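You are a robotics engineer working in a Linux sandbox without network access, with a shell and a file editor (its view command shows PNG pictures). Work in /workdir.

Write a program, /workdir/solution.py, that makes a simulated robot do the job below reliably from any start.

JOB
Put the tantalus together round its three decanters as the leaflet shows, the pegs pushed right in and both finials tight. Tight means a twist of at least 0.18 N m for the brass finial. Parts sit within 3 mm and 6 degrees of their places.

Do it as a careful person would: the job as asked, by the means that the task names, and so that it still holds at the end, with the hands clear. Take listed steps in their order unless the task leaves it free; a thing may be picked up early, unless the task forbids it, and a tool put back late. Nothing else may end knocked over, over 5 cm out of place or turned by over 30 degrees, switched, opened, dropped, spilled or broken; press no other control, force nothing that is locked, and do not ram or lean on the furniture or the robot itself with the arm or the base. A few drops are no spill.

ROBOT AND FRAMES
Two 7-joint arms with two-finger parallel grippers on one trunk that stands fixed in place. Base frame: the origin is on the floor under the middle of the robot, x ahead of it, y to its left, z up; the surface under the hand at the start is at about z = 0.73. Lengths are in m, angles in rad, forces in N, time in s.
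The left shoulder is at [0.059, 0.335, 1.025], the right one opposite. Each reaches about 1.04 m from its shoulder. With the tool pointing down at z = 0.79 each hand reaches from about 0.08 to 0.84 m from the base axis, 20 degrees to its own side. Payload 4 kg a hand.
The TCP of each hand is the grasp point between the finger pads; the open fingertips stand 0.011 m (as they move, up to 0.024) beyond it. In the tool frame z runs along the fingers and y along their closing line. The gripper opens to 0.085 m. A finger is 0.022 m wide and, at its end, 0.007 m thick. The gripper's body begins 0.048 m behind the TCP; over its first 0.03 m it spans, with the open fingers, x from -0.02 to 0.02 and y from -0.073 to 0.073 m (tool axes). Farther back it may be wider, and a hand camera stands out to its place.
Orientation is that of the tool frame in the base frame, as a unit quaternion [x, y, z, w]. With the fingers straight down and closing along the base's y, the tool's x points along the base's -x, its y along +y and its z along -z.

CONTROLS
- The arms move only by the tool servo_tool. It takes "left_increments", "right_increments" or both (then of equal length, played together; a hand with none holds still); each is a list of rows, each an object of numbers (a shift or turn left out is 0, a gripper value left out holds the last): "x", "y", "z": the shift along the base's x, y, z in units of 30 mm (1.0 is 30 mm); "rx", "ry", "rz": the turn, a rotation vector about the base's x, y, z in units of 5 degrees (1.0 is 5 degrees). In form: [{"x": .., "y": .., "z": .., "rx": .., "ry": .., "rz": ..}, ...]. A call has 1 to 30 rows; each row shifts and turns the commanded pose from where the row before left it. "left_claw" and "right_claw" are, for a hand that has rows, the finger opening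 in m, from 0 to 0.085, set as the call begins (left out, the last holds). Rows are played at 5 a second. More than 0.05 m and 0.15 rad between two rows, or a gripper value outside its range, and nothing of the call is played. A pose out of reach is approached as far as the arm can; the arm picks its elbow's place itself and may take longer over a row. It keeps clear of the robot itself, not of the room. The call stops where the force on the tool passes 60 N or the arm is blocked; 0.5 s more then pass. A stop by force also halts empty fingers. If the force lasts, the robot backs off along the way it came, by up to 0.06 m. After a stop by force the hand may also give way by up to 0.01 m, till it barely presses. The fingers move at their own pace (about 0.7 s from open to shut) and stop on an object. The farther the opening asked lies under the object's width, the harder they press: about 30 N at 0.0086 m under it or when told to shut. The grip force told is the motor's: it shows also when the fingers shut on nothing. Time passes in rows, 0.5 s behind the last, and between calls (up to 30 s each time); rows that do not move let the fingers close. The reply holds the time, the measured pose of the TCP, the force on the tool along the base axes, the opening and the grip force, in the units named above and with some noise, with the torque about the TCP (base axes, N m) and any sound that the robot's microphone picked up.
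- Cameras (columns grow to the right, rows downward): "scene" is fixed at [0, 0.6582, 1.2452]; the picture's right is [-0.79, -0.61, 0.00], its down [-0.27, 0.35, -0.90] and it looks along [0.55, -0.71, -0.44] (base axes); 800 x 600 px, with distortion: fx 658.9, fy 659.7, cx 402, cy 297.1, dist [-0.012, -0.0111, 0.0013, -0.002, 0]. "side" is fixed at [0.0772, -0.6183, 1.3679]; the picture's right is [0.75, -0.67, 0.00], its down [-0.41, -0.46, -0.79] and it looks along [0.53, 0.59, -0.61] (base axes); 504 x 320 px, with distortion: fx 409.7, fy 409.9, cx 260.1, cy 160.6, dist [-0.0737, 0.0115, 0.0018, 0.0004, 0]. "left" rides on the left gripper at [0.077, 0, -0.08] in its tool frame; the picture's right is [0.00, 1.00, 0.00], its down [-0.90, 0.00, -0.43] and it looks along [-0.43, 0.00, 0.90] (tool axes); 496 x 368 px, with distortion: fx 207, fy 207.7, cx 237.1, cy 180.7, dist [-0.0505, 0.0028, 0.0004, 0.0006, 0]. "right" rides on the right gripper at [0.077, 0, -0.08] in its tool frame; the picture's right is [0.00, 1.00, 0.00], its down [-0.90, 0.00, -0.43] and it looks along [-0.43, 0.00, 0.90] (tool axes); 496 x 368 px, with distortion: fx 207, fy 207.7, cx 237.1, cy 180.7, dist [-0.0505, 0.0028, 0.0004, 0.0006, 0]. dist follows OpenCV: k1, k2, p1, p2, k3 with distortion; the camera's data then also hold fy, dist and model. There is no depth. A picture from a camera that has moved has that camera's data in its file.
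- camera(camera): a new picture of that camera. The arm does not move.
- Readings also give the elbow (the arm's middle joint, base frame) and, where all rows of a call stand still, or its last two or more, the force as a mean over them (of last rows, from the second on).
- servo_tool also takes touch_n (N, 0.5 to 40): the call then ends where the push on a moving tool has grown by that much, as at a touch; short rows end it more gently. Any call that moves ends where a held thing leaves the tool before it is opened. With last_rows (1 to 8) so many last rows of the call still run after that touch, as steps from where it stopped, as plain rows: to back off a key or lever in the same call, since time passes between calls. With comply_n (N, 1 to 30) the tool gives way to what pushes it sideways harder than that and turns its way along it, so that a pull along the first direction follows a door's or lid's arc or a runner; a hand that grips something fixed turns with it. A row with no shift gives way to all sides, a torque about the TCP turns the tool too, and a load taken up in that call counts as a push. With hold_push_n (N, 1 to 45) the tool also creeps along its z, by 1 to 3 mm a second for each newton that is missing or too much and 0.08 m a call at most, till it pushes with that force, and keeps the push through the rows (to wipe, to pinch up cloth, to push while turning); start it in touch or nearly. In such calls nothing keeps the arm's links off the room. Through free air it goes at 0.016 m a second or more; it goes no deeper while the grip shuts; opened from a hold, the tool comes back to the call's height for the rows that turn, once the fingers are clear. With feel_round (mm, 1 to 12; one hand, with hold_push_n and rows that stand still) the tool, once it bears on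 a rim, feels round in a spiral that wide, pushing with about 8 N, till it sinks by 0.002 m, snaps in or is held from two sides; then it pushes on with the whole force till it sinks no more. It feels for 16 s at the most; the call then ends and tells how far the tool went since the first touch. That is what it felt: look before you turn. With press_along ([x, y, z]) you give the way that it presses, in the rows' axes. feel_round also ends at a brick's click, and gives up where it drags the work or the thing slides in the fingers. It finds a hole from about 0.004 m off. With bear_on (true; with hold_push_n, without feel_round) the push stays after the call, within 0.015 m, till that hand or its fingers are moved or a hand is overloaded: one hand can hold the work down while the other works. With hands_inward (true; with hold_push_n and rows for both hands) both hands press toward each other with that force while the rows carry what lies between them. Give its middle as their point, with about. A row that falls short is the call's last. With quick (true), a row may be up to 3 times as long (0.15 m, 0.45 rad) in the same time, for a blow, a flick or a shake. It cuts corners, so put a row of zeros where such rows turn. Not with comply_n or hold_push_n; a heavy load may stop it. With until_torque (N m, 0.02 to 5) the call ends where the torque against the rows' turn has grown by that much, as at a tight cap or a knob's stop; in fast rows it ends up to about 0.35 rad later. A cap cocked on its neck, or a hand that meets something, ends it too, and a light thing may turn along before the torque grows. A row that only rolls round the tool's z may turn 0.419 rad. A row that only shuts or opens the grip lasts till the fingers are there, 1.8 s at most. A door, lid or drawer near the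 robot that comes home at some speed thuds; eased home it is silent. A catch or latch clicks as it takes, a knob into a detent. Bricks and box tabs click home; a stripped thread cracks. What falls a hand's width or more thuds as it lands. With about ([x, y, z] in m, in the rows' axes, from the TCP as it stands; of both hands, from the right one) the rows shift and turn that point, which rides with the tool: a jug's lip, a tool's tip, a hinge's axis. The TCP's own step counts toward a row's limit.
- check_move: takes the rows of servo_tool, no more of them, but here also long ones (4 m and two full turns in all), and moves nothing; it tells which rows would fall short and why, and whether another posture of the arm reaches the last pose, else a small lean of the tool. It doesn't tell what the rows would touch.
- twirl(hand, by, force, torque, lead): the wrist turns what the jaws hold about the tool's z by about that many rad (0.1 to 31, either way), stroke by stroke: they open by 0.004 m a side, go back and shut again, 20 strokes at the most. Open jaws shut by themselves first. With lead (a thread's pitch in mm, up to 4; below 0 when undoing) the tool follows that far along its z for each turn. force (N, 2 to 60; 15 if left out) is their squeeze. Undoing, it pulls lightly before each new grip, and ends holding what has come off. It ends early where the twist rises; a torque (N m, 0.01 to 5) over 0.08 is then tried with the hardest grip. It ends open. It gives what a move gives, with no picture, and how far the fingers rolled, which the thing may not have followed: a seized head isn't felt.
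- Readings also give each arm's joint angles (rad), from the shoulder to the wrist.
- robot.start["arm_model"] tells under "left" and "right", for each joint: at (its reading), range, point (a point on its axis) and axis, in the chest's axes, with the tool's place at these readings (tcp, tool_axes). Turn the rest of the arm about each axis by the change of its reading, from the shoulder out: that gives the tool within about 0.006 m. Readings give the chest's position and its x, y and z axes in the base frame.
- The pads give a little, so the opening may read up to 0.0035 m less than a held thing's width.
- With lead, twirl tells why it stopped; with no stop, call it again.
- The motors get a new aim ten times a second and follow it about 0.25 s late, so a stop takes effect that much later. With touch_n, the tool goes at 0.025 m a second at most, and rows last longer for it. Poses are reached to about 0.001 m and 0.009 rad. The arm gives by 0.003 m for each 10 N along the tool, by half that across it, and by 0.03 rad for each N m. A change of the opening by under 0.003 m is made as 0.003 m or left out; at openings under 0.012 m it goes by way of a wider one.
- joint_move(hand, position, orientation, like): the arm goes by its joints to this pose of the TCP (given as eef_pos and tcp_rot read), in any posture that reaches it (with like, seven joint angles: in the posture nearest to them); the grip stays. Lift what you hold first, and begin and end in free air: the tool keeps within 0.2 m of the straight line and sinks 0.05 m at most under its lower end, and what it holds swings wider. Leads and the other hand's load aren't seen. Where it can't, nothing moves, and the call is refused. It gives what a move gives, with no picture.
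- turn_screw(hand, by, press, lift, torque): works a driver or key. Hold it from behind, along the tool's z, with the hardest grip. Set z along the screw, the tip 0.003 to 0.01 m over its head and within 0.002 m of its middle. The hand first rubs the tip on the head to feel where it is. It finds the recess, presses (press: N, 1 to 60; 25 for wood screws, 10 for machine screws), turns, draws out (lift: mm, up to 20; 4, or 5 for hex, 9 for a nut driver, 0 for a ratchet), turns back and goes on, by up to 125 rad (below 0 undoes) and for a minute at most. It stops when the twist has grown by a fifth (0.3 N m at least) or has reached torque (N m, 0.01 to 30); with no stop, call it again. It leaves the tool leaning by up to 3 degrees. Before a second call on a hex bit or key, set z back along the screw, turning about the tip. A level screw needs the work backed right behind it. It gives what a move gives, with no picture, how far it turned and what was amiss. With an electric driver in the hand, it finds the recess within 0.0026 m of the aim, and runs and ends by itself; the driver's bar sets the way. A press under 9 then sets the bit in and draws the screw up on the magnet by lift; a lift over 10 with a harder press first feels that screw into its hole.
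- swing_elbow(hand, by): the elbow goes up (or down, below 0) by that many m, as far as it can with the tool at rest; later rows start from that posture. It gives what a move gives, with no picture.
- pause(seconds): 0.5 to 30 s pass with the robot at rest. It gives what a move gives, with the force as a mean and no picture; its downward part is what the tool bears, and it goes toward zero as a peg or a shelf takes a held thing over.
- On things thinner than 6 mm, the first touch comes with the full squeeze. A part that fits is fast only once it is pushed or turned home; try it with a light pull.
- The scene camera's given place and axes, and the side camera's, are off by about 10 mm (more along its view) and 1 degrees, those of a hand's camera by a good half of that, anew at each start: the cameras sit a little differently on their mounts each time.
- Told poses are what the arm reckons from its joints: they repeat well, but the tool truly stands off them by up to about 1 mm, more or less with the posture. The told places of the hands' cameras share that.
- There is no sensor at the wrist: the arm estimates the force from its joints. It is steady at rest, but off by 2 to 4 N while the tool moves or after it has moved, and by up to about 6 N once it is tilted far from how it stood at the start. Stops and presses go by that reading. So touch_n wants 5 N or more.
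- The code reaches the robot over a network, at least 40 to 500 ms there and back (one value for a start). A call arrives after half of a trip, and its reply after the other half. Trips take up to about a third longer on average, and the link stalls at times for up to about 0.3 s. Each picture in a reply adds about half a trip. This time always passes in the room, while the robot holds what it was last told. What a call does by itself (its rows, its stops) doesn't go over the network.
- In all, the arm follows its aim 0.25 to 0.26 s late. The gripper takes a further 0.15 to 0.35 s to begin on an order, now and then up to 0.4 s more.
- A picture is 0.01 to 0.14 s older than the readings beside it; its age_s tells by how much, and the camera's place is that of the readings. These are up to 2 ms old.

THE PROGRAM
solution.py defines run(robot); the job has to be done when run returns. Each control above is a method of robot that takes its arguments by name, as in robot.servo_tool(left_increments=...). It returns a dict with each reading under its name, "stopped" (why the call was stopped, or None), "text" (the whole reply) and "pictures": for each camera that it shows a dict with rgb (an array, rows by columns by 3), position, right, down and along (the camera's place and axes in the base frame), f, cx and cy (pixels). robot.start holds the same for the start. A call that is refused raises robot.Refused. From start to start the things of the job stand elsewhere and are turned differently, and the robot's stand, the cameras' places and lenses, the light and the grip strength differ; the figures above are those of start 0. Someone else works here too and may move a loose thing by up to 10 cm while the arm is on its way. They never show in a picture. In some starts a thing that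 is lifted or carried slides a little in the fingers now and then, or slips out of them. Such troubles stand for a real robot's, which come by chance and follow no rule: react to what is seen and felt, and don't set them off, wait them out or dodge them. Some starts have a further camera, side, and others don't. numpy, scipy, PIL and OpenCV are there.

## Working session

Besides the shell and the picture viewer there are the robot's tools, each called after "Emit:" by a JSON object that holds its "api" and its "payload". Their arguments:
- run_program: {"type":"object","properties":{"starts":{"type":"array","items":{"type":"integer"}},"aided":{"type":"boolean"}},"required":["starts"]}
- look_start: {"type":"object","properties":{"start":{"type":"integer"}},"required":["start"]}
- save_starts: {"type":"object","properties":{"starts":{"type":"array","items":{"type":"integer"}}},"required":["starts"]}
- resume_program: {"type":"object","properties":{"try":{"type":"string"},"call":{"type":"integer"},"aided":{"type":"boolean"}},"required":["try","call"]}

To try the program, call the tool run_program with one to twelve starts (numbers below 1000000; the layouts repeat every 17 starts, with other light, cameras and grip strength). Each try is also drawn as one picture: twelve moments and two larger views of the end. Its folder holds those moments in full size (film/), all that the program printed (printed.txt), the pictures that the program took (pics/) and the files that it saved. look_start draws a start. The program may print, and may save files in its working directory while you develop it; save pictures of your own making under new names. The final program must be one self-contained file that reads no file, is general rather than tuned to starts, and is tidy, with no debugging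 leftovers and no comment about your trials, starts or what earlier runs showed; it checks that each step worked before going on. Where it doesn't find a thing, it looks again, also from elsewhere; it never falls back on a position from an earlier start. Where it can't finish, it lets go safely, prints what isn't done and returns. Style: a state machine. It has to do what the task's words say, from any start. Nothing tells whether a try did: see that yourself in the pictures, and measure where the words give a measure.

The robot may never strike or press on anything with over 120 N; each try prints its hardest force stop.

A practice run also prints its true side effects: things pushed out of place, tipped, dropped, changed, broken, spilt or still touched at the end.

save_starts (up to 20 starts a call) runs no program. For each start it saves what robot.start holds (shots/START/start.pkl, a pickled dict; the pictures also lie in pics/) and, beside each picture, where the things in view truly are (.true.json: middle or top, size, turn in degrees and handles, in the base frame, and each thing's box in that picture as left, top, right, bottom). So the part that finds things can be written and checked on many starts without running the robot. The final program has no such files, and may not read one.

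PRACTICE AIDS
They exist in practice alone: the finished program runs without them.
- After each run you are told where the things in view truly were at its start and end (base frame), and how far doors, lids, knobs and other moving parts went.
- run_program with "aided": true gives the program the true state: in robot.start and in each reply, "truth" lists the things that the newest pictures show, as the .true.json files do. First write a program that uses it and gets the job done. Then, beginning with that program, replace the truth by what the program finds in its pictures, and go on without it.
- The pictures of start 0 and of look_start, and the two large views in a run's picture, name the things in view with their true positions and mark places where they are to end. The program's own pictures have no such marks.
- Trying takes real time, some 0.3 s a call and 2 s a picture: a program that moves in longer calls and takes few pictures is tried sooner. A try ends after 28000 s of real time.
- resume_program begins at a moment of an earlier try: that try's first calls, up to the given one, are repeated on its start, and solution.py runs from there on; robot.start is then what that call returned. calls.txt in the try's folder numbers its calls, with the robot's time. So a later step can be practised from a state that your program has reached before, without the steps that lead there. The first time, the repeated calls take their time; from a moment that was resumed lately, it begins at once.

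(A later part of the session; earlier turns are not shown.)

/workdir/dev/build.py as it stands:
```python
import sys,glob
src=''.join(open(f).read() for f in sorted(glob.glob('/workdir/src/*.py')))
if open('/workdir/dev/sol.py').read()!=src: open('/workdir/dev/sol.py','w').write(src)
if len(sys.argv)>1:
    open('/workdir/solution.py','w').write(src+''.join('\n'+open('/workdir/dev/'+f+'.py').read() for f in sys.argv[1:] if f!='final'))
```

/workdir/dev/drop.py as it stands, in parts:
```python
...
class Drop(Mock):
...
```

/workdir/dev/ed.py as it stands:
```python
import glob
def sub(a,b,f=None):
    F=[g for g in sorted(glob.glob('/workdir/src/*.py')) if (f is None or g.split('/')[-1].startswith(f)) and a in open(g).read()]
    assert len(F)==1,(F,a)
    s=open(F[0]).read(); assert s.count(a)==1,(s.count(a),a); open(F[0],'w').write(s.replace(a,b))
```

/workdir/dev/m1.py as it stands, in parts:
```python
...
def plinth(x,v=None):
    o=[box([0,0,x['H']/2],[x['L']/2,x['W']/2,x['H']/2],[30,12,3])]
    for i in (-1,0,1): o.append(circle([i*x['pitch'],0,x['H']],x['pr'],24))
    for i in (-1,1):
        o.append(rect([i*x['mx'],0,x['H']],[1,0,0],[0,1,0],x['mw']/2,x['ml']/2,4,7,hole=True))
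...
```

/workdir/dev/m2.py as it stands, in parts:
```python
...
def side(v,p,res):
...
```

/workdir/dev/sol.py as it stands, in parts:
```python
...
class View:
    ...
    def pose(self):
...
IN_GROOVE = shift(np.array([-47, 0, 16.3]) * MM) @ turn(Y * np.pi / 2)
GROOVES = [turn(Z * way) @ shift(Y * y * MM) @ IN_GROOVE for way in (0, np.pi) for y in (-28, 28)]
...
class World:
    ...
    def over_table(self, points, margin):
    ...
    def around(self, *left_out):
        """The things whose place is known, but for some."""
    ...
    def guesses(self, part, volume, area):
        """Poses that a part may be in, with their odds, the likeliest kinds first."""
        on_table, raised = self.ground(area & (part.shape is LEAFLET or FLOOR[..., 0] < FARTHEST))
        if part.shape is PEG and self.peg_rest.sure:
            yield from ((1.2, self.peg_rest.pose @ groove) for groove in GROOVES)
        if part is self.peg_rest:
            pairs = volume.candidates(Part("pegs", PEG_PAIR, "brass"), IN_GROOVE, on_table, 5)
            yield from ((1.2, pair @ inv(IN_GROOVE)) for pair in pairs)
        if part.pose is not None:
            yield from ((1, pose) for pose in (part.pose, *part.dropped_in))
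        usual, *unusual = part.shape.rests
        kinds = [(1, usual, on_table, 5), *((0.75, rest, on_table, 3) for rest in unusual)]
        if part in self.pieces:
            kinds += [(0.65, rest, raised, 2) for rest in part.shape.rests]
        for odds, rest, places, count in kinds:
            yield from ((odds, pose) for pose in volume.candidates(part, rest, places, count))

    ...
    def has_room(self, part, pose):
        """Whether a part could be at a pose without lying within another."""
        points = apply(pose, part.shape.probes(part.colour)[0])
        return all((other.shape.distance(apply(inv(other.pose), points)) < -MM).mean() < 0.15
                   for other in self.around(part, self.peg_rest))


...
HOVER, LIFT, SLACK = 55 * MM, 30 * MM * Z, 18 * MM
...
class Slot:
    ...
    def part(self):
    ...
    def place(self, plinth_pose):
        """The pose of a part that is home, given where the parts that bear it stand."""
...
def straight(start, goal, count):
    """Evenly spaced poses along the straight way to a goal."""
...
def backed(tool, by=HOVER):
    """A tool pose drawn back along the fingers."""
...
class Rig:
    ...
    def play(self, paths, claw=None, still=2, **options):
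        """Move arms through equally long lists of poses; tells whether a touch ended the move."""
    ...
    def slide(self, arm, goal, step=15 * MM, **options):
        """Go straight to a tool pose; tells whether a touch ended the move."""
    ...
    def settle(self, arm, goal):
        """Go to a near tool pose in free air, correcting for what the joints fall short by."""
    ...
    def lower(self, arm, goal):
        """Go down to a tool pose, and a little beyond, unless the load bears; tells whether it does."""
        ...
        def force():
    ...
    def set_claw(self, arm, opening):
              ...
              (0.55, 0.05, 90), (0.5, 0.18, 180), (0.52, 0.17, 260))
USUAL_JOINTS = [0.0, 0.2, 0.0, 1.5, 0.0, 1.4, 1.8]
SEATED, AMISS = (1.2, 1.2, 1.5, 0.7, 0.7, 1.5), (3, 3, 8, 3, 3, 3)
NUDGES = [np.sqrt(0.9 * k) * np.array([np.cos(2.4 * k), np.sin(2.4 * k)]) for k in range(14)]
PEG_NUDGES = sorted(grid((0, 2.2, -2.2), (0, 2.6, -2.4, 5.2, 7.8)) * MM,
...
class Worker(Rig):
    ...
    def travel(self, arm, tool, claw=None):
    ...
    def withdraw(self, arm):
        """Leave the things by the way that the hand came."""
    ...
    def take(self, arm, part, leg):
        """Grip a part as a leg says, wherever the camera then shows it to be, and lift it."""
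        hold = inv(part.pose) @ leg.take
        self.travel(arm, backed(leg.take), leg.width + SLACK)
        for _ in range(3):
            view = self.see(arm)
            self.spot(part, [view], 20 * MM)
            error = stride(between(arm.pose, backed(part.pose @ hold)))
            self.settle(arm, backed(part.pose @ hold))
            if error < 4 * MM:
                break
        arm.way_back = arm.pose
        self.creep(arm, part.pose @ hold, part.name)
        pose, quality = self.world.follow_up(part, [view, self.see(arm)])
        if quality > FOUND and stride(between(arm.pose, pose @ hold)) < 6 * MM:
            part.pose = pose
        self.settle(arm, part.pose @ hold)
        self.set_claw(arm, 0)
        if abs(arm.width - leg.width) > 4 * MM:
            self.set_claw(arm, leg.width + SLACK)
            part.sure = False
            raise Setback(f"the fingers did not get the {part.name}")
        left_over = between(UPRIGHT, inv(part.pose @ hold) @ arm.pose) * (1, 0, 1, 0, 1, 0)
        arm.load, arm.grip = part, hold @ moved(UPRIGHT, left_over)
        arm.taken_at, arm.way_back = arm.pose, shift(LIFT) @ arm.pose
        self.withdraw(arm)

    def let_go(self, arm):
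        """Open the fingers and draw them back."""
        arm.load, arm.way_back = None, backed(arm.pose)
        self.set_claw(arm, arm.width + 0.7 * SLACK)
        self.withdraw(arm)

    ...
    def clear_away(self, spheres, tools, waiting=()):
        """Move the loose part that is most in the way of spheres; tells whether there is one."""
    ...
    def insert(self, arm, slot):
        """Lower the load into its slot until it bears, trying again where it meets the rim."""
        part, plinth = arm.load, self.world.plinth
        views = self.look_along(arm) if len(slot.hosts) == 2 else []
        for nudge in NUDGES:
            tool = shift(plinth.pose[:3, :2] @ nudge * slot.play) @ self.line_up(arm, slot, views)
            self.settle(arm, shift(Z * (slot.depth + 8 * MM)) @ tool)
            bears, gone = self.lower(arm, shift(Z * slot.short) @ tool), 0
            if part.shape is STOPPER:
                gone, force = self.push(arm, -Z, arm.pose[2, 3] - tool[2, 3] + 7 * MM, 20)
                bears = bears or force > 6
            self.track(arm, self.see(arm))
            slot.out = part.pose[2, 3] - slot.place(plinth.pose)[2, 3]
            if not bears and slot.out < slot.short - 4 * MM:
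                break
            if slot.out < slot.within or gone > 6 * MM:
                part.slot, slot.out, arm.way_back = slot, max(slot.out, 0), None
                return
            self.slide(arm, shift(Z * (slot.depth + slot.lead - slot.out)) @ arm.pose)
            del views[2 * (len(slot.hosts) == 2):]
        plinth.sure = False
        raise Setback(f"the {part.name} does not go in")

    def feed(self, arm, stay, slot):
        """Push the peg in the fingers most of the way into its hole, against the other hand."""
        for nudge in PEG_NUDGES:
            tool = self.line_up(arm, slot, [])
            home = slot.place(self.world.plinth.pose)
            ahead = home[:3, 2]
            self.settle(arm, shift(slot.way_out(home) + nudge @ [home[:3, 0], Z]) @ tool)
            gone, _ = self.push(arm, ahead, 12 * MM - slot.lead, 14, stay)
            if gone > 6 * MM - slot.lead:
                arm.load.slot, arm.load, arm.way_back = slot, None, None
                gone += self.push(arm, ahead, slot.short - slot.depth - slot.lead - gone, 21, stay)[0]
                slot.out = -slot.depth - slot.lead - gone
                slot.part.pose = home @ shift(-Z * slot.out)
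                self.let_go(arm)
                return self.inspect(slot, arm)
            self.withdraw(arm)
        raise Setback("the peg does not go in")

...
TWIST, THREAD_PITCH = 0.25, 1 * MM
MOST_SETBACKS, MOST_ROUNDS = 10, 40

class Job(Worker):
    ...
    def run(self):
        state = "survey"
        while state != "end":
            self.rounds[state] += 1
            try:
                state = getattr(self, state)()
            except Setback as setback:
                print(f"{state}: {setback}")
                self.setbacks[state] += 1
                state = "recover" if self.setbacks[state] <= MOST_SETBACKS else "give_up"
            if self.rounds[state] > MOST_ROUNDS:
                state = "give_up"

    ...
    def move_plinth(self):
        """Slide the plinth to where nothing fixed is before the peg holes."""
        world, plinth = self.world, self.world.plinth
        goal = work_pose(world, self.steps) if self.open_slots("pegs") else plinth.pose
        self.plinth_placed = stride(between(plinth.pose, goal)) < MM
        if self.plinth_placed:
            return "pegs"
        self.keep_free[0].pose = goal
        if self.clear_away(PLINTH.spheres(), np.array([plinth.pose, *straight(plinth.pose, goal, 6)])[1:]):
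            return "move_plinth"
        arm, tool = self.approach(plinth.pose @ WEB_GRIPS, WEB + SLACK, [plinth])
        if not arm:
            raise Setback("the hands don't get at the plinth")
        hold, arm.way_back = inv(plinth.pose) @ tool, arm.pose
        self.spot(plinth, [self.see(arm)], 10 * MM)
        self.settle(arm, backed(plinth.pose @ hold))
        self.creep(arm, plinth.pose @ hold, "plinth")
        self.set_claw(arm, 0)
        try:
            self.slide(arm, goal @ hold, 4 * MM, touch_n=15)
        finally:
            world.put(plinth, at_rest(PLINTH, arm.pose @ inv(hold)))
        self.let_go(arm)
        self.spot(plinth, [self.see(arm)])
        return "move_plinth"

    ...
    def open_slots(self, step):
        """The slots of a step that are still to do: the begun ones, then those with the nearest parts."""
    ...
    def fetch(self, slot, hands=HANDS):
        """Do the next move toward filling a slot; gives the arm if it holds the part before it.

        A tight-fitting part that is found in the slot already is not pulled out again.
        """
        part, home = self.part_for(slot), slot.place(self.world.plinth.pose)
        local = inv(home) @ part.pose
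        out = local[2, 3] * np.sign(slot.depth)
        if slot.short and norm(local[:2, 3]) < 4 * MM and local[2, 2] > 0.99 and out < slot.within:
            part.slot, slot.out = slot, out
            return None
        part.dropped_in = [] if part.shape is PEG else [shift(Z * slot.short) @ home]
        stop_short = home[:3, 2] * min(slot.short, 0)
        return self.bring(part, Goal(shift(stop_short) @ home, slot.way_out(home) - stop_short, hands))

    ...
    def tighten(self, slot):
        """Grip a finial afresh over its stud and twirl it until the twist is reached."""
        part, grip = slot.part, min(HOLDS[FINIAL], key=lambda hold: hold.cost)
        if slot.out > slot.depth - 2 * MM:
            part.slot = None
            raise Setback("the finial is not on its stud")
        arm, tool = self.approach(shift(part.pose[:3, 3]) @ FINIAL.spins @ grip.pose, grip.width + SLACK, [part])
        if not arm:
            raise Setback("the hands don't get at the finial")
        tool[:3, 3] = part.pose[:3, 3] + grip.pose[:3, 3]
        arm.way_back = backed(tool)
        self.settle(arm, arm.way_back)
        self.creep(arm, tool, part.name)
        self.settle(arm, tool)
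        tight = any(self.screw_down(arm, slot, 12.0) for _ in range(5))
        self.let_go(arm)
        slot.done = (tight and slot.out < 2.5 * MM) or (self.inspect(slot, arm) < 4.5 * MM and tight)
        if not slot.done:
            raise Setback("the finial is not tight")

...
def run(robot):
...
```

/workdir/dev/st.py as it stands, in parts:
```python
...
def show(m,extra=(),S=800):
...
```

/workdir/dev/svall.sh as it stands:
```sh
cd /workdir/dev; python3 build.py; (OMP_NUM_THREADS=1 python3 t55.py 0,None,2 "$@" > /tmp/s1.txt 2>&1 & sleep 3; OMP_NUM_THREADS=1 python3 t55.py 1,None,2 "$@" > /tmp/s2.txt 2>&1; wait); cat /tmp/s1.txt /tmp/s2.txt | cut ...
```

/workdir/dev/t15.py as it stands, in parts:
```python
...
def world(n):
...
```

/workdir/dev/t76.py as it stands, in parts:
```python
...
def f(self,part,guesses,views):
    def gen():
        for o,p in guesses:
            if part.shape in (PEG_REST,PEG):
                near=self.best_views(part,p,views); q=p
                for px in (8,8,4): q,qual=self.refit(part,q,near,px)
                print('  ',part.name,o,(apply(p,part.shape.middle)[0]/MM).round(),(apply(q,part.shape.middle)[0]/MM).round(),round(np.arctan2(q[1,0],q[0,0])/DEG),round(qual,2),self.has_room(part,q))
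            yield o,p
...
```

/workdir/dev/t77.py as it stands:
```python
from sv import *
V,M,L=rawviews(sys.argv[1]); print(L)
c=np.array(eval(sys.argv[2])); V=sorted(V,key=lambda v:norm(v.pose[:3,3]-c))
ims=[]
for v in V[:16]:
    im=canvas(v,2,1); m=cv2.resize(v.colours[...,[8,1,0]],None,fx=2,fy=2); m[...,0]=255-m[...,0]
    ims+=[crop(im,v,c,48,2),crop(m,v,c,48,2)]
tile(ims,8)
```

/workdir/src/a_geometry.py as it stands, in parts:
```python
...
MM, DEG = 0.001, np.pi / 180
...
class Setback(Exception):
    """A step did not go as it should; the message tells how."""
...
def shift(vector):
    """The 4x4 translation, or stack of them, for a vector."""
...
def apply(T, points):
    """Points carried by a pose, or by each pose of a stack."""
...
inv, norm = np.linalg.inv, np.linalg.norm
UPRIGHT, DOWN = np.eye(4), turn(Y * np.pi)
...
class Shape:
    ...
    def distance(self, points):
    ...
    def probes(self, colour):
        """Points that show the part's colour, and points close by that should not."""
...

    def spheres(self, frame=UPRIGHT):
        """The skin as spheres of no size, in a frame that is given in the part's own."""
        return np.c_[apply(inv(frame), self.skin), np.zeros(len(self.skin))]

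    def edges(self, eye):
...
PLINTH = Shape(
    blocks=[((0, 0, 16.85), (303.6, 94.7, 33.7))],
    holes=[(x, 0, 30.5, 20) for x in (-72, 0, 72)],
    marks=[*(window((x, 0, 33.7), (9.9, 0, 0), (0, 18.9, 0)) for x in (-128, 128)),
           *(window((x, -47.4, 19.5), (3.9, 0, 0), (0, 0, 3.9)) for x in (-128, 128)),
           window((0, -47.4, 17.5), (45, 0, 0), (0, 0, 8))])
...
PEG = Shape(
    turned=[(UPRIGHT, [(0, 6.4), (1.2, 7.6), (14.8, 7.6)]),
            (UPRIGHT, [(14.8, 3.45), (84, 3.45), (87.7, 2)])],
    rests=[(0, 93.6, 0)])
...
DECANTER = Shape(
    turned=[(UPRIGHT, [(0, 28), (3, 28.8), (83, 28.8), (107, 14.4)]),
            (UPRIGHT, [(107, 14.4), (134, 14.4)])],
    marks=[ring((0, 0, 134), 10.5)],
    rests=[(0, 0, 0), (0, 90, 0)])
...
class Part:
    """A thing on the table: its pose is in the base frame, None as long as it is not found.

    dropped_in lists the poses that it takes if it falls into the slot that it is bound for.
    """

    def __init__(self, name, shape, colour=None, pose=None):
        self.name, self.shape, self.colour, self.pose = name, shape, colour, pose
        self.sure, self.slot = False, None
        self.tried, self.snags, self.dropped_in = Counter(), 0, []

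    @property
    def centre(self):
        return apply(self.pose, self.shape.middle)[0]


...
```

```bash
cd /workdir/dev && cat > e10.py <<'EOF'
from ed import sub
sub("""            slot.out = part.pose[2, 3] - slot.place(plinth.pose)[2, 3]
            if not bears and""","""            slot.out = part.pose[2, 3] - slot.place(plinth.pose)[2, 3]
            if part.shape is DECANTER and slot.out < slot.within:
                self.seat(arm, slot)
            if not bears and""")
sub("""    def feed(self, arm, stay, slot):
""","""    def seat(self, arm, slot):
        \"\"\"Lower a load that has caught on the wall of its pocket again, a little to each side.\"\"\"
        tool = shift(-Z * slot.out) @ arm.pose
        for nudge in NUDGES[1:8]:
            if slot.out > 3 * MM:
                aside = shift([*nudge * slot.play, 0]) @ tool
                self.play({arm: [shift(3 * MM * Z) @ arm.pose, shift(Z * (slot.out + 3 * MM)) @ aside]})
                self.lower(arm, aside)
                slot.out = arm.pose[2, 3] - tool[2, 3]

    def feed(self, arm, stay, slot):
""")
sub("""        if slot.out > slot.depth - 2 * MM:
            part.slot = None
            raise Setback("the finial is not on its stud")
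""","")
sub("local[2, 2] > 0.99 and out < slot.within:","local[2, 2] > 0.99 and out < abs(slot.depth):")
sub("""        arm.taken_at, arm.way_back = arm.pose, shift(LIFT) @ arm.pose
        self.withdraw(arm)
""","""        arm.taken_at, arm.way_back = arm.pose, shift(LIFT) @ arm.pose
        self.withdraw(arm)
        if free[2] - arm.force[2] > HEAVIEST:
            self.slide(arm, arm.taken_at, 3 * MM)
            self.let_go(arm)
            part.sure = self.world.plinth.sure = False
            raise Setback(f"the {part.name} does not come free")
""")
sub("""        self.settle(arm, part.pose @ hold)
        self.set_claw(arm, 0)
""","""        self.settle(arm, part.pose @ hold)
        free = arm.force
        self.set_claw(arm, 0)
""")
sub("""        self.travel(arm, backed(leg.take), leg.width + SLACK)
""","""        self.travel(arm, backed(leg.take), leg.width + SLACK)
        if arm.folded:
            raise Setback(f"the {arm.hand} wrist has folded over on the way")
""")
sub("""USUAL_JOINTS = [0.0, 0.2, 0.0, 1.5, 0.0, 1.4, 1.8]
""","""USUAL_JOINTS = [0.0, 0.2, 0.0, 1.5, 0.0, 1.4, 1.8]
HEAVIEST = 10.0
""")
sub("""    dropped_in lists the poses that it takes if it falls into the slot that it is bound for.
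""","""    dropped_in lists the poses, on the plinth, that it takes if it falls into the slot it is bound for.
""")
sub("""            yield from ((1, pose) for pose in (part.pose, *part.dropped_in))
""","""            yield 1, part.pose
            yield from ((1, self.plinth.pose @ pose) for pose in part.dropped_in)
""")
sub("[shift(Z * slot.short) @ home]","[shift(Z * slot.short) @ slot.pose]")
sub("""                self.setbacks[state] += 1
                state = "recover" if self.setbacks[state] <= MOST_SETBACKS else "give_up"
""","""                stage = sum(len(self.open_slots(step)) for step in self.steps)
                self.setbacks[stage] += 1
                state = "recover" if self.setbacks[stage] <= MOST_SETBACKS else "give_up"
""")
sub("MOST_SETBACKS, MOST_ROUNDS = 10, 40","MOST_SETBACKS, MOST_ROUNDS = 12, 70")
sub("""    def spheres(self, frame=UPRIGHT):
        \"\"\"The skin as spheres of no size, in a frame that is given in the part's own.\"\"\"
        return np.c_[apply(inv(frame), self.skin), np.zeros(len(self.skin))]
""","""    def spheres(self, frame=UPRIGHT, radius=0.0):
        \"\"\"The skin as spheres, in a frame that is given in the part's own.\"\"\"
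        return np.c_[apply(inv(frame), self.skin), np.full(len(self.skin), radius)]
""")
sub("""        if self.clear_away(PLINTH.spheres(), np.array([plinth.pose, *straight(plinth.pose, goal, 6)])[1:]):""",
"""        if self.clear_away(PLINTH.spheres(radius=12 * MM), np.array(straight(plinth.pose, goal, 6))):""")
EOF
python3 e10.py && python3 build.py && cat drop.py && (time bash svall.sh '02[2345]_*') 2>&1 | tail -40
```

```text
from t17 import *
class Drop(Mock):
    def __init__(s,n,seed,verbose=False):
        super().__init__(n,verbose); s.rng=np.random.default_rng(seed); s.kind=[POST,PEG,DECANTER,STOPPER,BAR,FINIAL][seed%6]; s.skip=s.rng.integers(2); s.dropped=None
    def take(s,arm,part,leg):
        super().take(arm,part,leg)
        if part.shape is s.kind and not s.dropped:
            s.skip-=1
            if s.skip>=0 and s.kind is not BAR: return
            w=s.world
            for _ in range(500):
                k=s.rng.integers(len(part.shape.rests)); u=s.rng.uniform(0,1)**2
                xy=leg.take[:2,3]*(1-u)+leg.leave[:2,3]*u+s.rng.normal(0,0.05,2)
                pose=shift([*xy,TABLE])@turn(Z*s.rng.uniform(0,7))@part.shape.rests[k]
                if w.over_table(apply(pose,part.shape.skin),-0.005).all() and gaps(part.shape.spheres(),pose,w.around(part))>1*MM and all(gaps(o.shape.spheres(),o.pose,[Part('',part.shape,pose=pose)])>MM for o in w.around(part)): break
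            else: return
            s.slide(arm,shift(Z*0.12)@arm.pose)
            arm.load=None; part.pose=lying(part.shape,pose); s.dropped=part; s.info=f'{part.name} rest {k} at {(xy*1000).round()}'; s.legs.append('DROP')
            s.snap=[(p.pose,p.slot) for p in w.parts]
            raise Setback('dropped')
    def insert(s,arm,slot):
        super().insert(arm,slot)
        if s.dropped and s.dropped.slot and s.kind is not BAR: raise Done
    def feed(s,arm,stay,slot):
        super().feed(arm,stay,slot)
        if s.dropped and s.dropped.slot: raise Done
class Done(Exception): pass
if __name__=='__main__':
    import io,contextlib
    for seed in eval(sys.argv[1]):
        n=seed*7%17; mock.T0=T0=time.time(); m=Drop(n,seed); out=io.StringIO(); ok=False
        try:
            with contextlib.redirect_stdout(out): m.run()
            ok='together' in out.getvalue()
        except Done: ok=True
        except Exception: print(traceback.format_exc(limit=-1)[-200:])
        after=m.legs[m.legs.index('DROP')+1:][:8] if 'DROP' in m.legs else ''
        print('ok  ' if ok else 'FAIL',seed,n,getattr(m,'info',''),f'cpu {time.time()-T0:.0f}',' '.join(after),sum(m.setbacks.values())-1,'' if ok else out.getvalue().split('\n')[1],flush=True)
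Still running in the background as job /tmp/bash_jobs.1000/463509c0d345 (pid 7023).
```

```bash
tail -n 38 /tmp/bash_jobs.1000/463509c0d345/stdout | cut -c1-150
```

```text
022_start14 [-95. 355.] peg e1 q0.51
022_start15 [-100.  355.] 
022_start17 [-95. 355.] 
022_start18 [-100.  350.] 
022_start20 [-100.  360.] 
022_start23 [-100.  355.] 
022_start24 [-100.  355.] 
022_start25 [-95. 360.] 
023_start22 [-105.  360.] 
023_start27 [-100.  355.] 
023_start28 [-95. 370.] 
023_start29 [-90. 360.] 
023_start30 [-95. 360.] 
023_start33 [-90. 360.] 
023_start37 [-100.  355.] 
023_start40 [-95. 360.] 
024_start19 [-100.  360.] 
024_start21 [-95. 350.] red stopper e1 q0.54
024_start22 [-105.  360.] peg rest e612 q0.35; peg MISSING; peg MISSING
024_start22 not found: peg, peg
024_start26 [-95. 355.] 
024_start28 [-95. 370.] 
024_start29 [-90. 360.] 
024_start31 [-95. 365.] post e668 q0.24
024_start32 [-105.  360.] 
024_start37 [-100.  355.] 
025_start19 [-100.  360.] 
025_start21 [-95. 350.] 
025_start26 [-95. 355.] 
025_start34 [-100.  360.] 
025_start35 [-100.  355.] 
025_start36 [-95. 360.] 
025_start38 [-100.  360.] 
025_start39 [-95. 360.] 

real	13m7.179s
user	24m32.927s
sys	0m2.029s
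```

```bash
cd /workdir/dev && cat t55.py; grep -m2 "peg rest\|SETBACK" ../runs/024_start22/log.txt; grep -m4 "  post \|SETBACK" ../runs/024_start31/log.txt;  python3 t76.py 024_start22 '(0.535,-0.06,0.745)' | cut -c1-150 | head -12; python3 t77.py 024_start22 '(0.535,-0.06,0.745)'
```

```text
from sv import *
TR={}
def truth(n):
    T={}
    for f in glob.glob(f'/workdir/shots/{n%17}/pics/*.true.json'):
        j=json.load(open(f))
        for t in (j if isinstance(j,list) else j.get('things',j.get('truth'))): T[t['name'],tuple(np.round(t['centre'],2))]=t
    return list(T.values())
NM={'plinth': 'tantalus plinth', 'post': 'end post', 'bar': 'locking bar', 'peg': 'brass peg', 'finial': 'brass finial', 'leaflet': 'tantalus leaflet'}
from t15 import world as trueworld
if __name__=='__main__':
  runs=sorted(sum((glob.glob('/workdir/runs/'+a) for a in sys.argv[2:]),[]))[slice(*eval(sys.argv[1]))]
  for d in runs:
    run=os.path.basename(d); j=replay(run); w=j.world; n=int(run.split('start')[1]); W=trueworld(n%17); out=[]
    cv2.imwrite(f'/tmp/map_{run}.png',cv2.putText(mapimage(j).copy(),run,(4,14),0,0.5,(255,255,255)))
    for p in w.parts:
        if p is w.lamps: continue
        if not p.sure: out.append(f'{p.name} MISSING'); continue
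        e=min(norm(q.centre-p.centre) for q in W.parts if q.name==p.name)/MM
        q=w.refit(p,p.pose,w.best_views(p,p.pose,j.V),4)[1]
        if e>(15 if p.shape is LEAFLET else 4) or q<(0.42 if p.colour=='seam' else 0.56): out.append(f'{p.name} e{e:.0f} q{q:.2f}')
    o=(W.pegs[0].centre+W.pegs[1].centre)[:2]/2
    print(run,((w.top.diagonal()-o)/MM).round(),'; '.join(out),flush=True)
  75    129   SETBACK not found: peg, peg
      peg rest True [538.4 -59.6 738.9] 
      post True [ 615.8 -244.6  753. ] err [-1.2  0.4  0. ] tilt 90/90
      post True [ 273.4 -868.7  753. ] err [-343.6 -623.7    0. ] tilt 90/90
 144    279   SETBACK the post is not where it was
      post True [568.3 160.3 842.4] err [-0.7 -0.7  0.4] tilt 0/0 yaw 89.8/90.0
   peg rest 1.2 [825. -55. 739.] [825. -60. 739.] 16 0.09 True
   peg rest 1.2 [475. -45. 739.] [474. -48. 739.] 159 0.09 True
   peg rest 1.2 [545. -75. 739.] [547. -68. 739.] -26 0.15 True
   peg rest 1.2 [ 830. -115.  739.] [ 828. -107.  739.] -10 0.15 True
   peg rest 1.2 [ 465. -220.  739.] [ 468. -220.  739.] -78 0.1 True
   peg rest 1 [ 885. -535.  739.] [ 876. -558.  739.] 171 0.29 True
   peg rest 1 [ 945. -470.  739.] [ 944. -473.  739.] -2 0.35 True
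   peg rest 1 [ 910. -540.  739.] [ 922. -561.  739.] 0 0.25 True
   peg rest 1 [ 895. -475.  739.] [ 914. -487.  739.] -120 0.34 True
   peg rest 1 [475. 225. 739.] [475. 212. 739.] 0 0.21 False
   peg rest 1 [ 944. -495.  739.] [ 940. -521.  739.] -5 0.37 True
   peg rest 1 [ 944. -484.  739.] [ 944. -498.  739.] -3 0.27 True
{'left': array([0.59, 0.36, 0.16], dtype=float32), 'right': array([0.91, 0.5 , 0.21], dtype=float32)}
```

View /workdir/view/a.png

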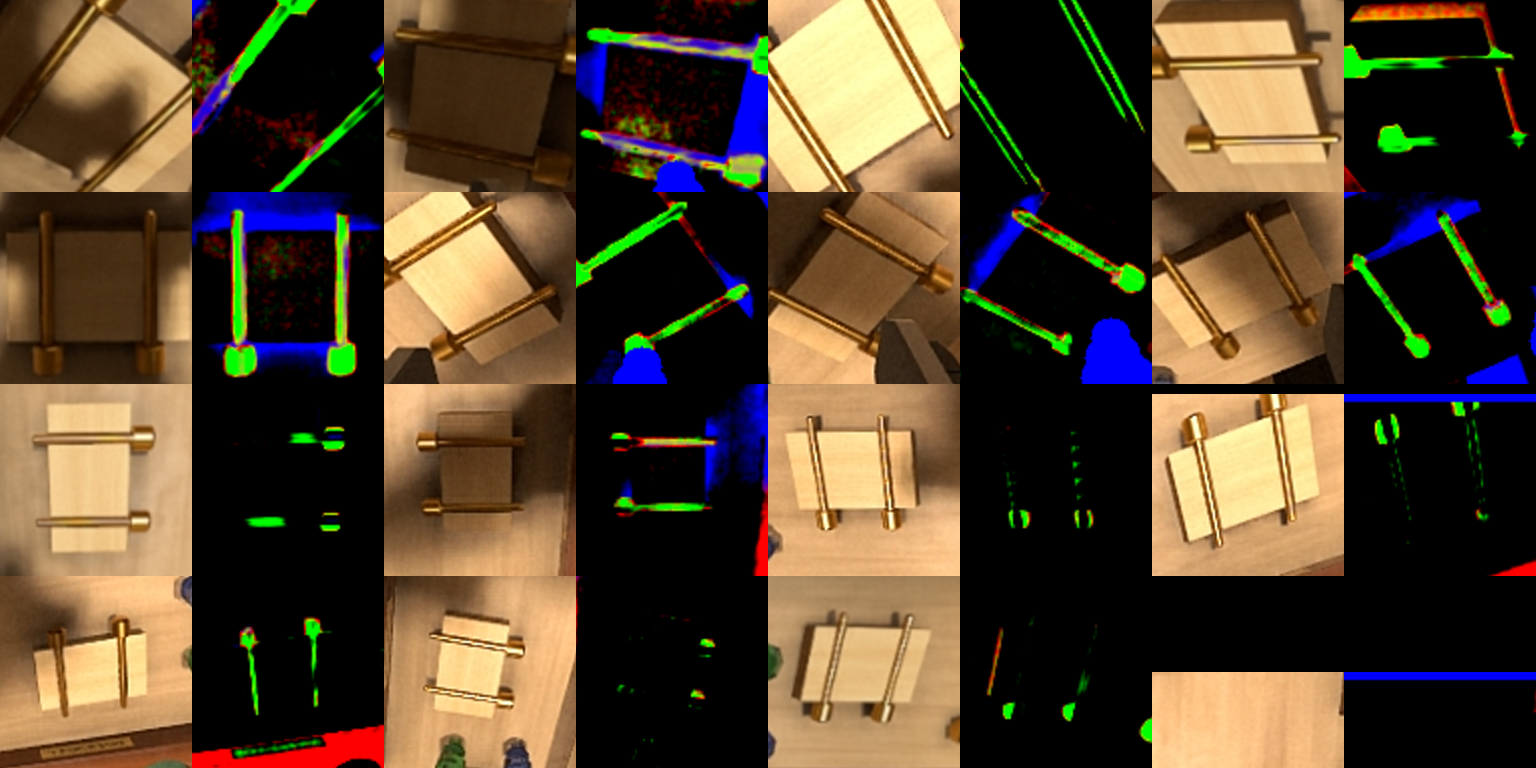

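```bash
cd /workdir/dev && python3 - <<'EOF'
from ed import sub
sub("for y in (-28, 28) for _, profile in PEG.turned])","for y in (0, 56) for _, profile in PEG.turned])")
sub("pair @ inv(IN_GROOVE))","pair @ inv(GROOVES[0]))")
EOF
python3 build.py; sed -i 's/if part.shape in (PEG_REST,PEG):/if part.shape in eval(sys.argv[3] if len(sys.argv)>3 else "(PEG_REST,PEG)"):/' t76.py; python3 t76.py 024_start22 '(0.535,-0.06,0.745)' | cut -c1-150 | head -3 &  python3 t76.py 024_start31 '(0.535,-0.06,0.745)' '(POST,)' | cut -c1-150 | head -50; wait; python3 -c "
from t55 import *
W=trueworld(14); print([p.centre for p in W.posts])"
```

```text
   post 1 [ 615. -245.  753.] [ 616. -244.  753.] 100 0.84 True
   post 1 [ 620. -245.  753.] [ 618. -244.  753.] -80 0.66 True
   post 1 [ 635. -240.  753.] [ 629. -242.  753.] 100 0.63 True
   post 1 [ 600. -250.  753.] [ 597. -248.  753.] -79 0.53 True
   post 1 [ 640. -240.  753.] [ 641. -240.  753.] -80 0.52 True
   post 0.75 [ 615. -250.  743.] [ 626. -244.  743.] -177 0.32 True
   post 1 [ 594. -248.  753.] [ 600. -247.  753.] 100 0.55 True
   post 1 [ 605. -246.  753.] [ 616. -244.  753.] 100 0.84 True
   post 1 [ 616. -244.  753.] [ 616. -244.  753.] 100 0.84 True
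   post 1 [ 627. -242.  753.] [ 616. -244.  753.] 100 0.84 True
   post 1 [ 638. -241.  753.] [ 637. -241.  753.] 100 0.54 True
   post 1 [ 638. -241.  753.] [ 632. -241.  753.] -80 0.57 True
   post 1 [ 627. -242.  753.] [ 618. -244.  753.] -80 0.66 True
   post 1 [ 616. -244.  753.] [ 618. -244.  753.] -80 0.66 True
   post 1 [ 605. -246.  753.] [ 618. -244.  753.] -80 0.66 True
   post 1 [ 594. -248.  753.] [ 597. -248.  753.] -79 0.52 True
   post 1 [ 290. -835.  753.] [ 274. -856.  753.] -6 0.4 True
   post 1 [ 290. -825.  753.] [ 280. -858.  753.] 167 0.37 True
   post 1 [ 290. -805.  753.] [ 278. -830.  753.] 163 0.42 True
   post 1 [ 290. -850.  753.] [ 282. -856.  753.] 168 0.39 True
   post 1 [ 290. -860.  753.] [ 274. -856.  753.] -6 0.4 True
   post 0.75 [ 290. -825.  743.] [ 268. -807.  743.] 67 0.44 True
   post 0.75 [ 290. -805.  743.] [ 268. -801.  743.] 65 0.51 True
   post 0.75 [ 290. -830.  743.] [ 275. -874.  743.] -113 0.2 True
   post 0.65 [600.   5. 787.] [598.   7. 787.] -178 0.28 True
   post 0.65 [600.  85. 787.] [597.  89. 787.] -1 0.38 True
   post 0.65 [590. 155. 777.] [590. 159. 777.] 135 0.24 True
   post 0.65 [595.  65. 777.] [605.  68. 777.] 113 0.25 True
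   post 1 [ 271. -851.  753.] [ 278. -848.  753.] 167 0.35 True
   post 1 [ 274. -840.  753.] [ 281. -854.  753.] 167 0.38 True
   post 1 [ 278. -830.  753.] [ 276. -836.  753.] 164 0.34 True
   post 1 [ 281. -819.  753.] [ 276. -835.  753.] 162 0.4 True
   post 1 [ 284. -809.  753.] [ 277. -833.  753.] 162 0.43 True
   post 1 [ 284. -809.  753.] [ 301. -777.  753.] -8 0.27 True
   post 1 [ 281. -819.  753.] [ 280. -831.  753.] -22 0.4 True
   post 1 [ 278. -830.  753.] [ 296. -824.  753.] -10 0.35 True
   post 1 [ 274. -840.  753.] [ 283. -831.  753.] -20 0.48 True
   post 1 [ 271. -851.  753.] [ 284. -825.  753.] -19 0.54 True
plinth True [568.  32. 747.]
leaflet True [849. -46. 863.]
rack True [362. 254. 743.]
peg rest True [387.  39. 739.]
wall lamps True [ 810. -465. 1200.]
bar True [662. 102. 758.]
post True [ 616. -245.  753.]
post True [ 284. -825.  753.]
green decanter True [655. 328. 797.]
red decanter True [473. 251. 797.]
blue decanter True [529. 354. 797.]
green stopper True [421. 109. 756.]
   peg rest 1.2 [540. -57. 739.] [538. -60. 739.] 0 0.54 True
   peg rest 1.2 [475. -46. 739.] [475. -48. 739.] 159 0.09 True
   peg rest 1.2 [825. -59. 739.] [825. -60. 739.] 16 0.08 True
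[array([ 0.53, -0.16,  0.75]), array([ 0.62, -0.25,  0.75])]
```

```bash
cd /workdir/dev && python3 - <<'EOF'
from ed import sub
sub("""        \"\"\"Whether a part could be at a pose without lying within another.\"\"\"
        points = apply(pose, part.shape.probes(part.colour)[0])
        return all((other.shape.distance(apply(inv(other.pose), points)) < -MM).mean() < 0.15
                   for other in self.around(part, self.peg_rest))
""","""        \"\"\"Whether a part could be at a pose: over the table, and not within another part.\"\"\"
        points = apply(pose, part.shape.probes(part.colour)[0])
        return self.over_table(points.mean(0), 0) and all(
            (other.shape.distance(apply(inv(other.pose), points)) < -MM).mean() < 0.15
            for other in self.around(part, self.peg_rest))
""")
EOF
python3 build.py; (OMP_NUM_THREADS=1 timeout 560 python3 drop.py 'range(1000,1024)' > /tmp/d1.txt 2>&1 & OMP_NUM_THREADS=1 timeout 560 python3 drop.py 'range(1024,1048)' > /tmp/d2.txt 2>&1; wait); cat /tmp/d1.txt /tmp/d2.txt | cut -c1-170
```

```text
ok   1000 13 bar rest 2 at [ 599. -431.] cpu 34 posR posR* posR stoR* stoR* pegR finR* pegL 0 
ok   1001 3 finial rest 0 at [ 464. -251.] cpu 24 finR 0 
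le "/workdir/dev/sol.py", line 1506, in call
    reply = getattr(self.robot, control)(**arguments)
            ~~~~~~~^^^^^^^^^^^^^^^^^^^^^
AttributeError: 'Fake' object has no attribute 'joint_move'

FAIL 1002 10 post rest 0 at [ 762. -339.] cpu 13  0 
ok   1003 0 peg rest 0 at [428.  47.] cpu 12 pegR 0 
ok   1004 7 blue decanter rest 0 at [636. 183.] cpu 14 decL 0 
ok   1005 14 red stopper rest 0 at [ 597. -166.] cpu 25 decL* pegR pegL decL decL decR stoL stoL 0 
ok   1006 4 bar rest 1 at [ 627. -501.] cpu 25 posR posR* posR pegR* pegR* pegR* pegL finR* 0 
ok   1007 11 finial rest 0 at [ 580. -384.] cpu 25 stoR* pegL decL decL decL stoL stoR stoL 0 
FAIL 1008 1 post rest 0 at [807.  44.] cpu 96 posR 14 posts: the hands don't get at the post
ok   1009 8 peg rest 0 at [ 470. -185.] cpu 15 pegL 0 
ok   1010 15 red decanter rest 1 at [ 414. -727.] cpu 10 decR 0 
ok   1011 5 blue stopper rest 0 at [476. -54.] cpu 22 stoR* pegR* pegL pegR* pegL decL decL decL 0 
ok   1012 12 bar rest 0 at [ 564. -527.] cpu 16 posR posR* posL decR* stoL* pegL finR* pegL 0 
ok   1013 2 finial rest 3 at [ 377. -180.] cpu 35 pegR* pegL decL decR decR stoR stoR stoR 0 
ok   1014 9 post rest 0 at [ 662. -105.] cpu 12 posL 0 
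ok   1015 16 peg rest 0 at [ 448. -125.] cpu 9 pegL 0 
ok   1016 6 blue decanter rest 0 at [759. 164.] cpu 11 decL 0 
ok   1017 13 green stopper rest 3 at [ 509. -253.] cpu 32 pegR finR* pegL decL decL decL stoL stoL* 0 
ok   1018 3 bar rest 2 at [ 518. -594.] cpu 29 posR posR* posL decR* decL* pegR pegL decR 0 
ok   1019 10 finial rest 0 at [ 431. -155.] cpu 16 finL 0 
ok   1020 0 post rest 1 at [ 529. -345.] cpu 8 posR 0 
ok   1021 7 peg rest 0 at [396.  30.] cpu 18 pegR* pegL pegR* pegL 1 
ok   1022 14 green decanter rest 0 at [ 485. -134.] cpu 26 pegR decR* pegL decR 0 
ok   1023 4 blue stopper rest 0 at [462. 274.] cpu 26 stoR 0 
ok   1024 11 bar rest 1 at [ 560. -492.] cpu 25 posR posR* posR pegL finR* stoR* pegL decL 0 
ok   1025 1 finial rest 2 at [ 534. -174.] cpu 42 finR* finR* finL 0 
ok   1026 8 post rest 0 at [ 607. -468.] cpu 6 posR 0 
ok   1027 15 peg rest 0 at [ 554. -347.] cpu 13 pegR* pegL 0 
ok   1028 5 green decanter rest 1 at [675. 172.] cpu 48 stoL* decL* decR 0 
ok   1029 12 blue stopper rest 1 at [356.  -4.] cpu 16 stoL stoL stoL 0 
FAIL 1030 2 bar rest 2 at [693. -98.] cpu 14  12 make_room: the hands don't get at the bar
ok   1031 9 finial rest 1 at [ 356. -252.] cpu 31 finR* finR 0 
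ok   1032 16 post rest 0 at [ 607. -360.] cpu 4 posR 0 
ok   1033 6 peg rest 0 at [ 531. -214.] cpu 9 pegR* pegL 0 
ok   1034 13 blue decanter rest 0 at [666. 327.] cpu 16 decL 0 
ok   1035 3 green stopper rest 3 at [464. -48.] cpu 44 stoL* stoR 1 
ok   1036 10 bar rest 0 at [ 559. -571.] cpu 18 posR posR* posR stoR* pegR stoR* pegL decL 0 
ok   1037 0 finial rest 1 at [363. -98.] cpu 53 pegL decL decL decL stoL stoR stoR barR 0 
ok   1038 7 post rest 0 at [ 608. -225.] cpu 7 posR* posR posR* posR 1 
ok   1039 14 peg rest 0 at [410. -23.] cpu 22 pegL 0 
ok   1040 4 red decanter rest 1 at [744.   9.] cpu 18 decL decL 0 
ok   1041 11 blue stopper rest 3 at [544. 153.] cpu 25 stoL* stoR 0 
ok   1042 1 bar rest 1 at [ 602. -544.] cpu 42 posR posR stoR* finR* pegL stoR* pegL decL 0 
ok   1043 8 finial rest 0 at [ 500. -428.] cpu 23 finR* finL 0 
ok   1044 15 post rest 0 at [ 600. -359.] cpu 6 posR 0 
ok   1045 5 peg rest 0 at [ 539. -271.] cpu 16 pegR* stoR* stoL* pegR* pegL 0 
ok   1046 12 red decanter rest 0 at [ 417. -267.] cpu 14 stoR* pegL decR* finR* pegL decR 0 
ok   1047 2 green stopper rest 2 at [ 489. -316.] cpu 30 finR* stoR* pegL decL decR decR stoR stoR 0 
```

```bash
cd /workdir/dev && cat > t81.py <<'EOF'
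from drop import *
from st import show
import io,contextlib
ims=[]
for seed in eval(sys.argv[1]):
    n=seed*7%17; mock.T0=time.time(); m=Drop(n,seed); sol.MOST_SETBACKS=1
    try: m.run()
    except Exception as e: print(repr(e))
    show(m,S=650); ims.append(cv2.imread('/workdir/view/a.png'))
cv2.imwrite('/workdir/view/a.png',np.hstack(ims))
EOF
python3 t81.py '[1008,1030]'
```

```text
posts: dropped
posts: the hands don't get at the post
Not done: 2 of the posts, 2 of the pegs, 3 of the decanters, 3 of the stoppers, 1 of the bar, 2 of the finials
make_room: dropped
make_room: the hands don't get at the bar
Not done: 2 of the posts, 2 of the pegs, 3 of the decanters, 3 of the stoppers, 1 of the bar, 2 of the finials
```

View /workdir/view/a.png

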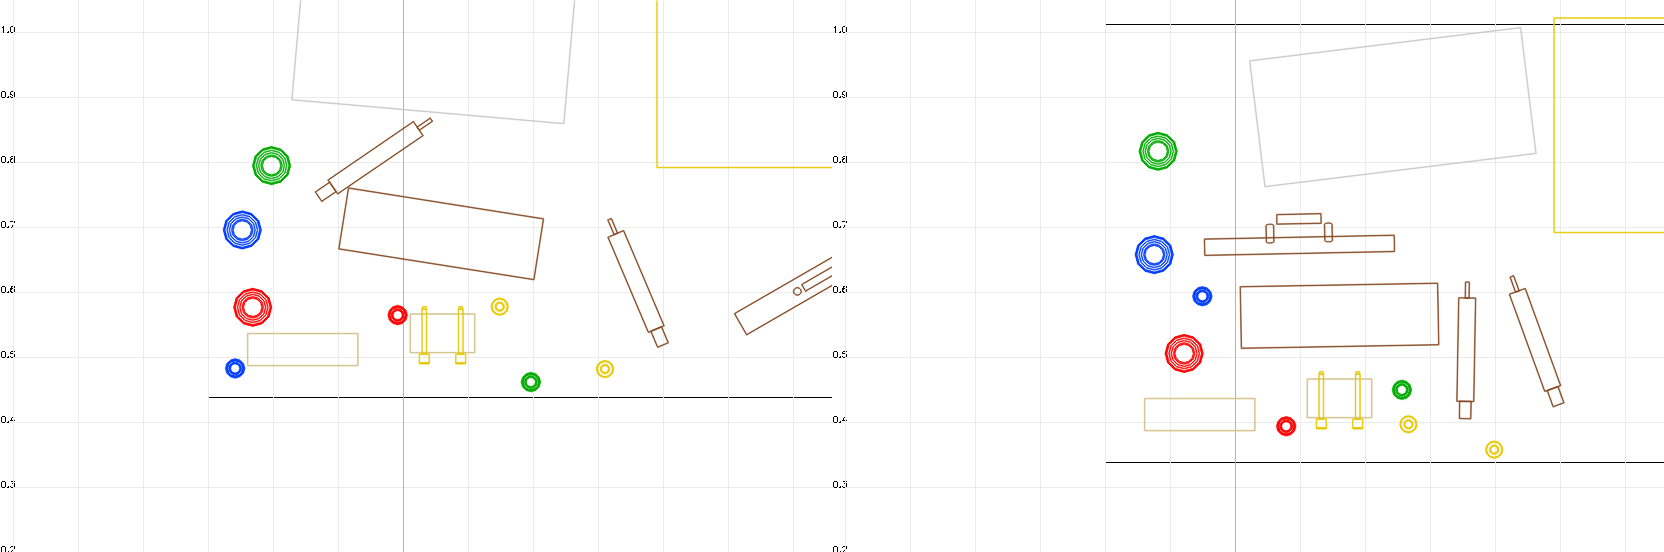

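```bash
cd /workdir; ls; wc -l src/*.py; ls runs | tail -12; cat dev/mockall.sh
```

```text
backup
dev
pics
runs
shots
solution.py
src
start0
view
   349 src/a_geometry.py
   273 src/b_vision.py
   343 src/c_search.py
   185 src/d_paths.py
   276 src/e_plans.py
   207 src/f_robot.py
   402 src/g_skills.py
   372 src/h_job.py
  2407 total
024_start29
024_start31
024_start32
024_start37
025_start19
025_start21
025_start26
025_start34
025_start35
025_start36
025_start38
025_start39
cd /workdir/dev; (OMP_NUM_THREADS=1 python3 mock.py 0 1 2 3 4 5 6 7 8 > /tmp/m1.txt 2>&1 & OMP_NUM_THREADS=1 python3 mock.py 9 10 11 12 13 14 15 16 > /tmp/m2.txt 2>&1; wait; cat /tmp/m1.txt /tmp/m2.txt | grep -v together | cut -c1-260 | head -50)
```

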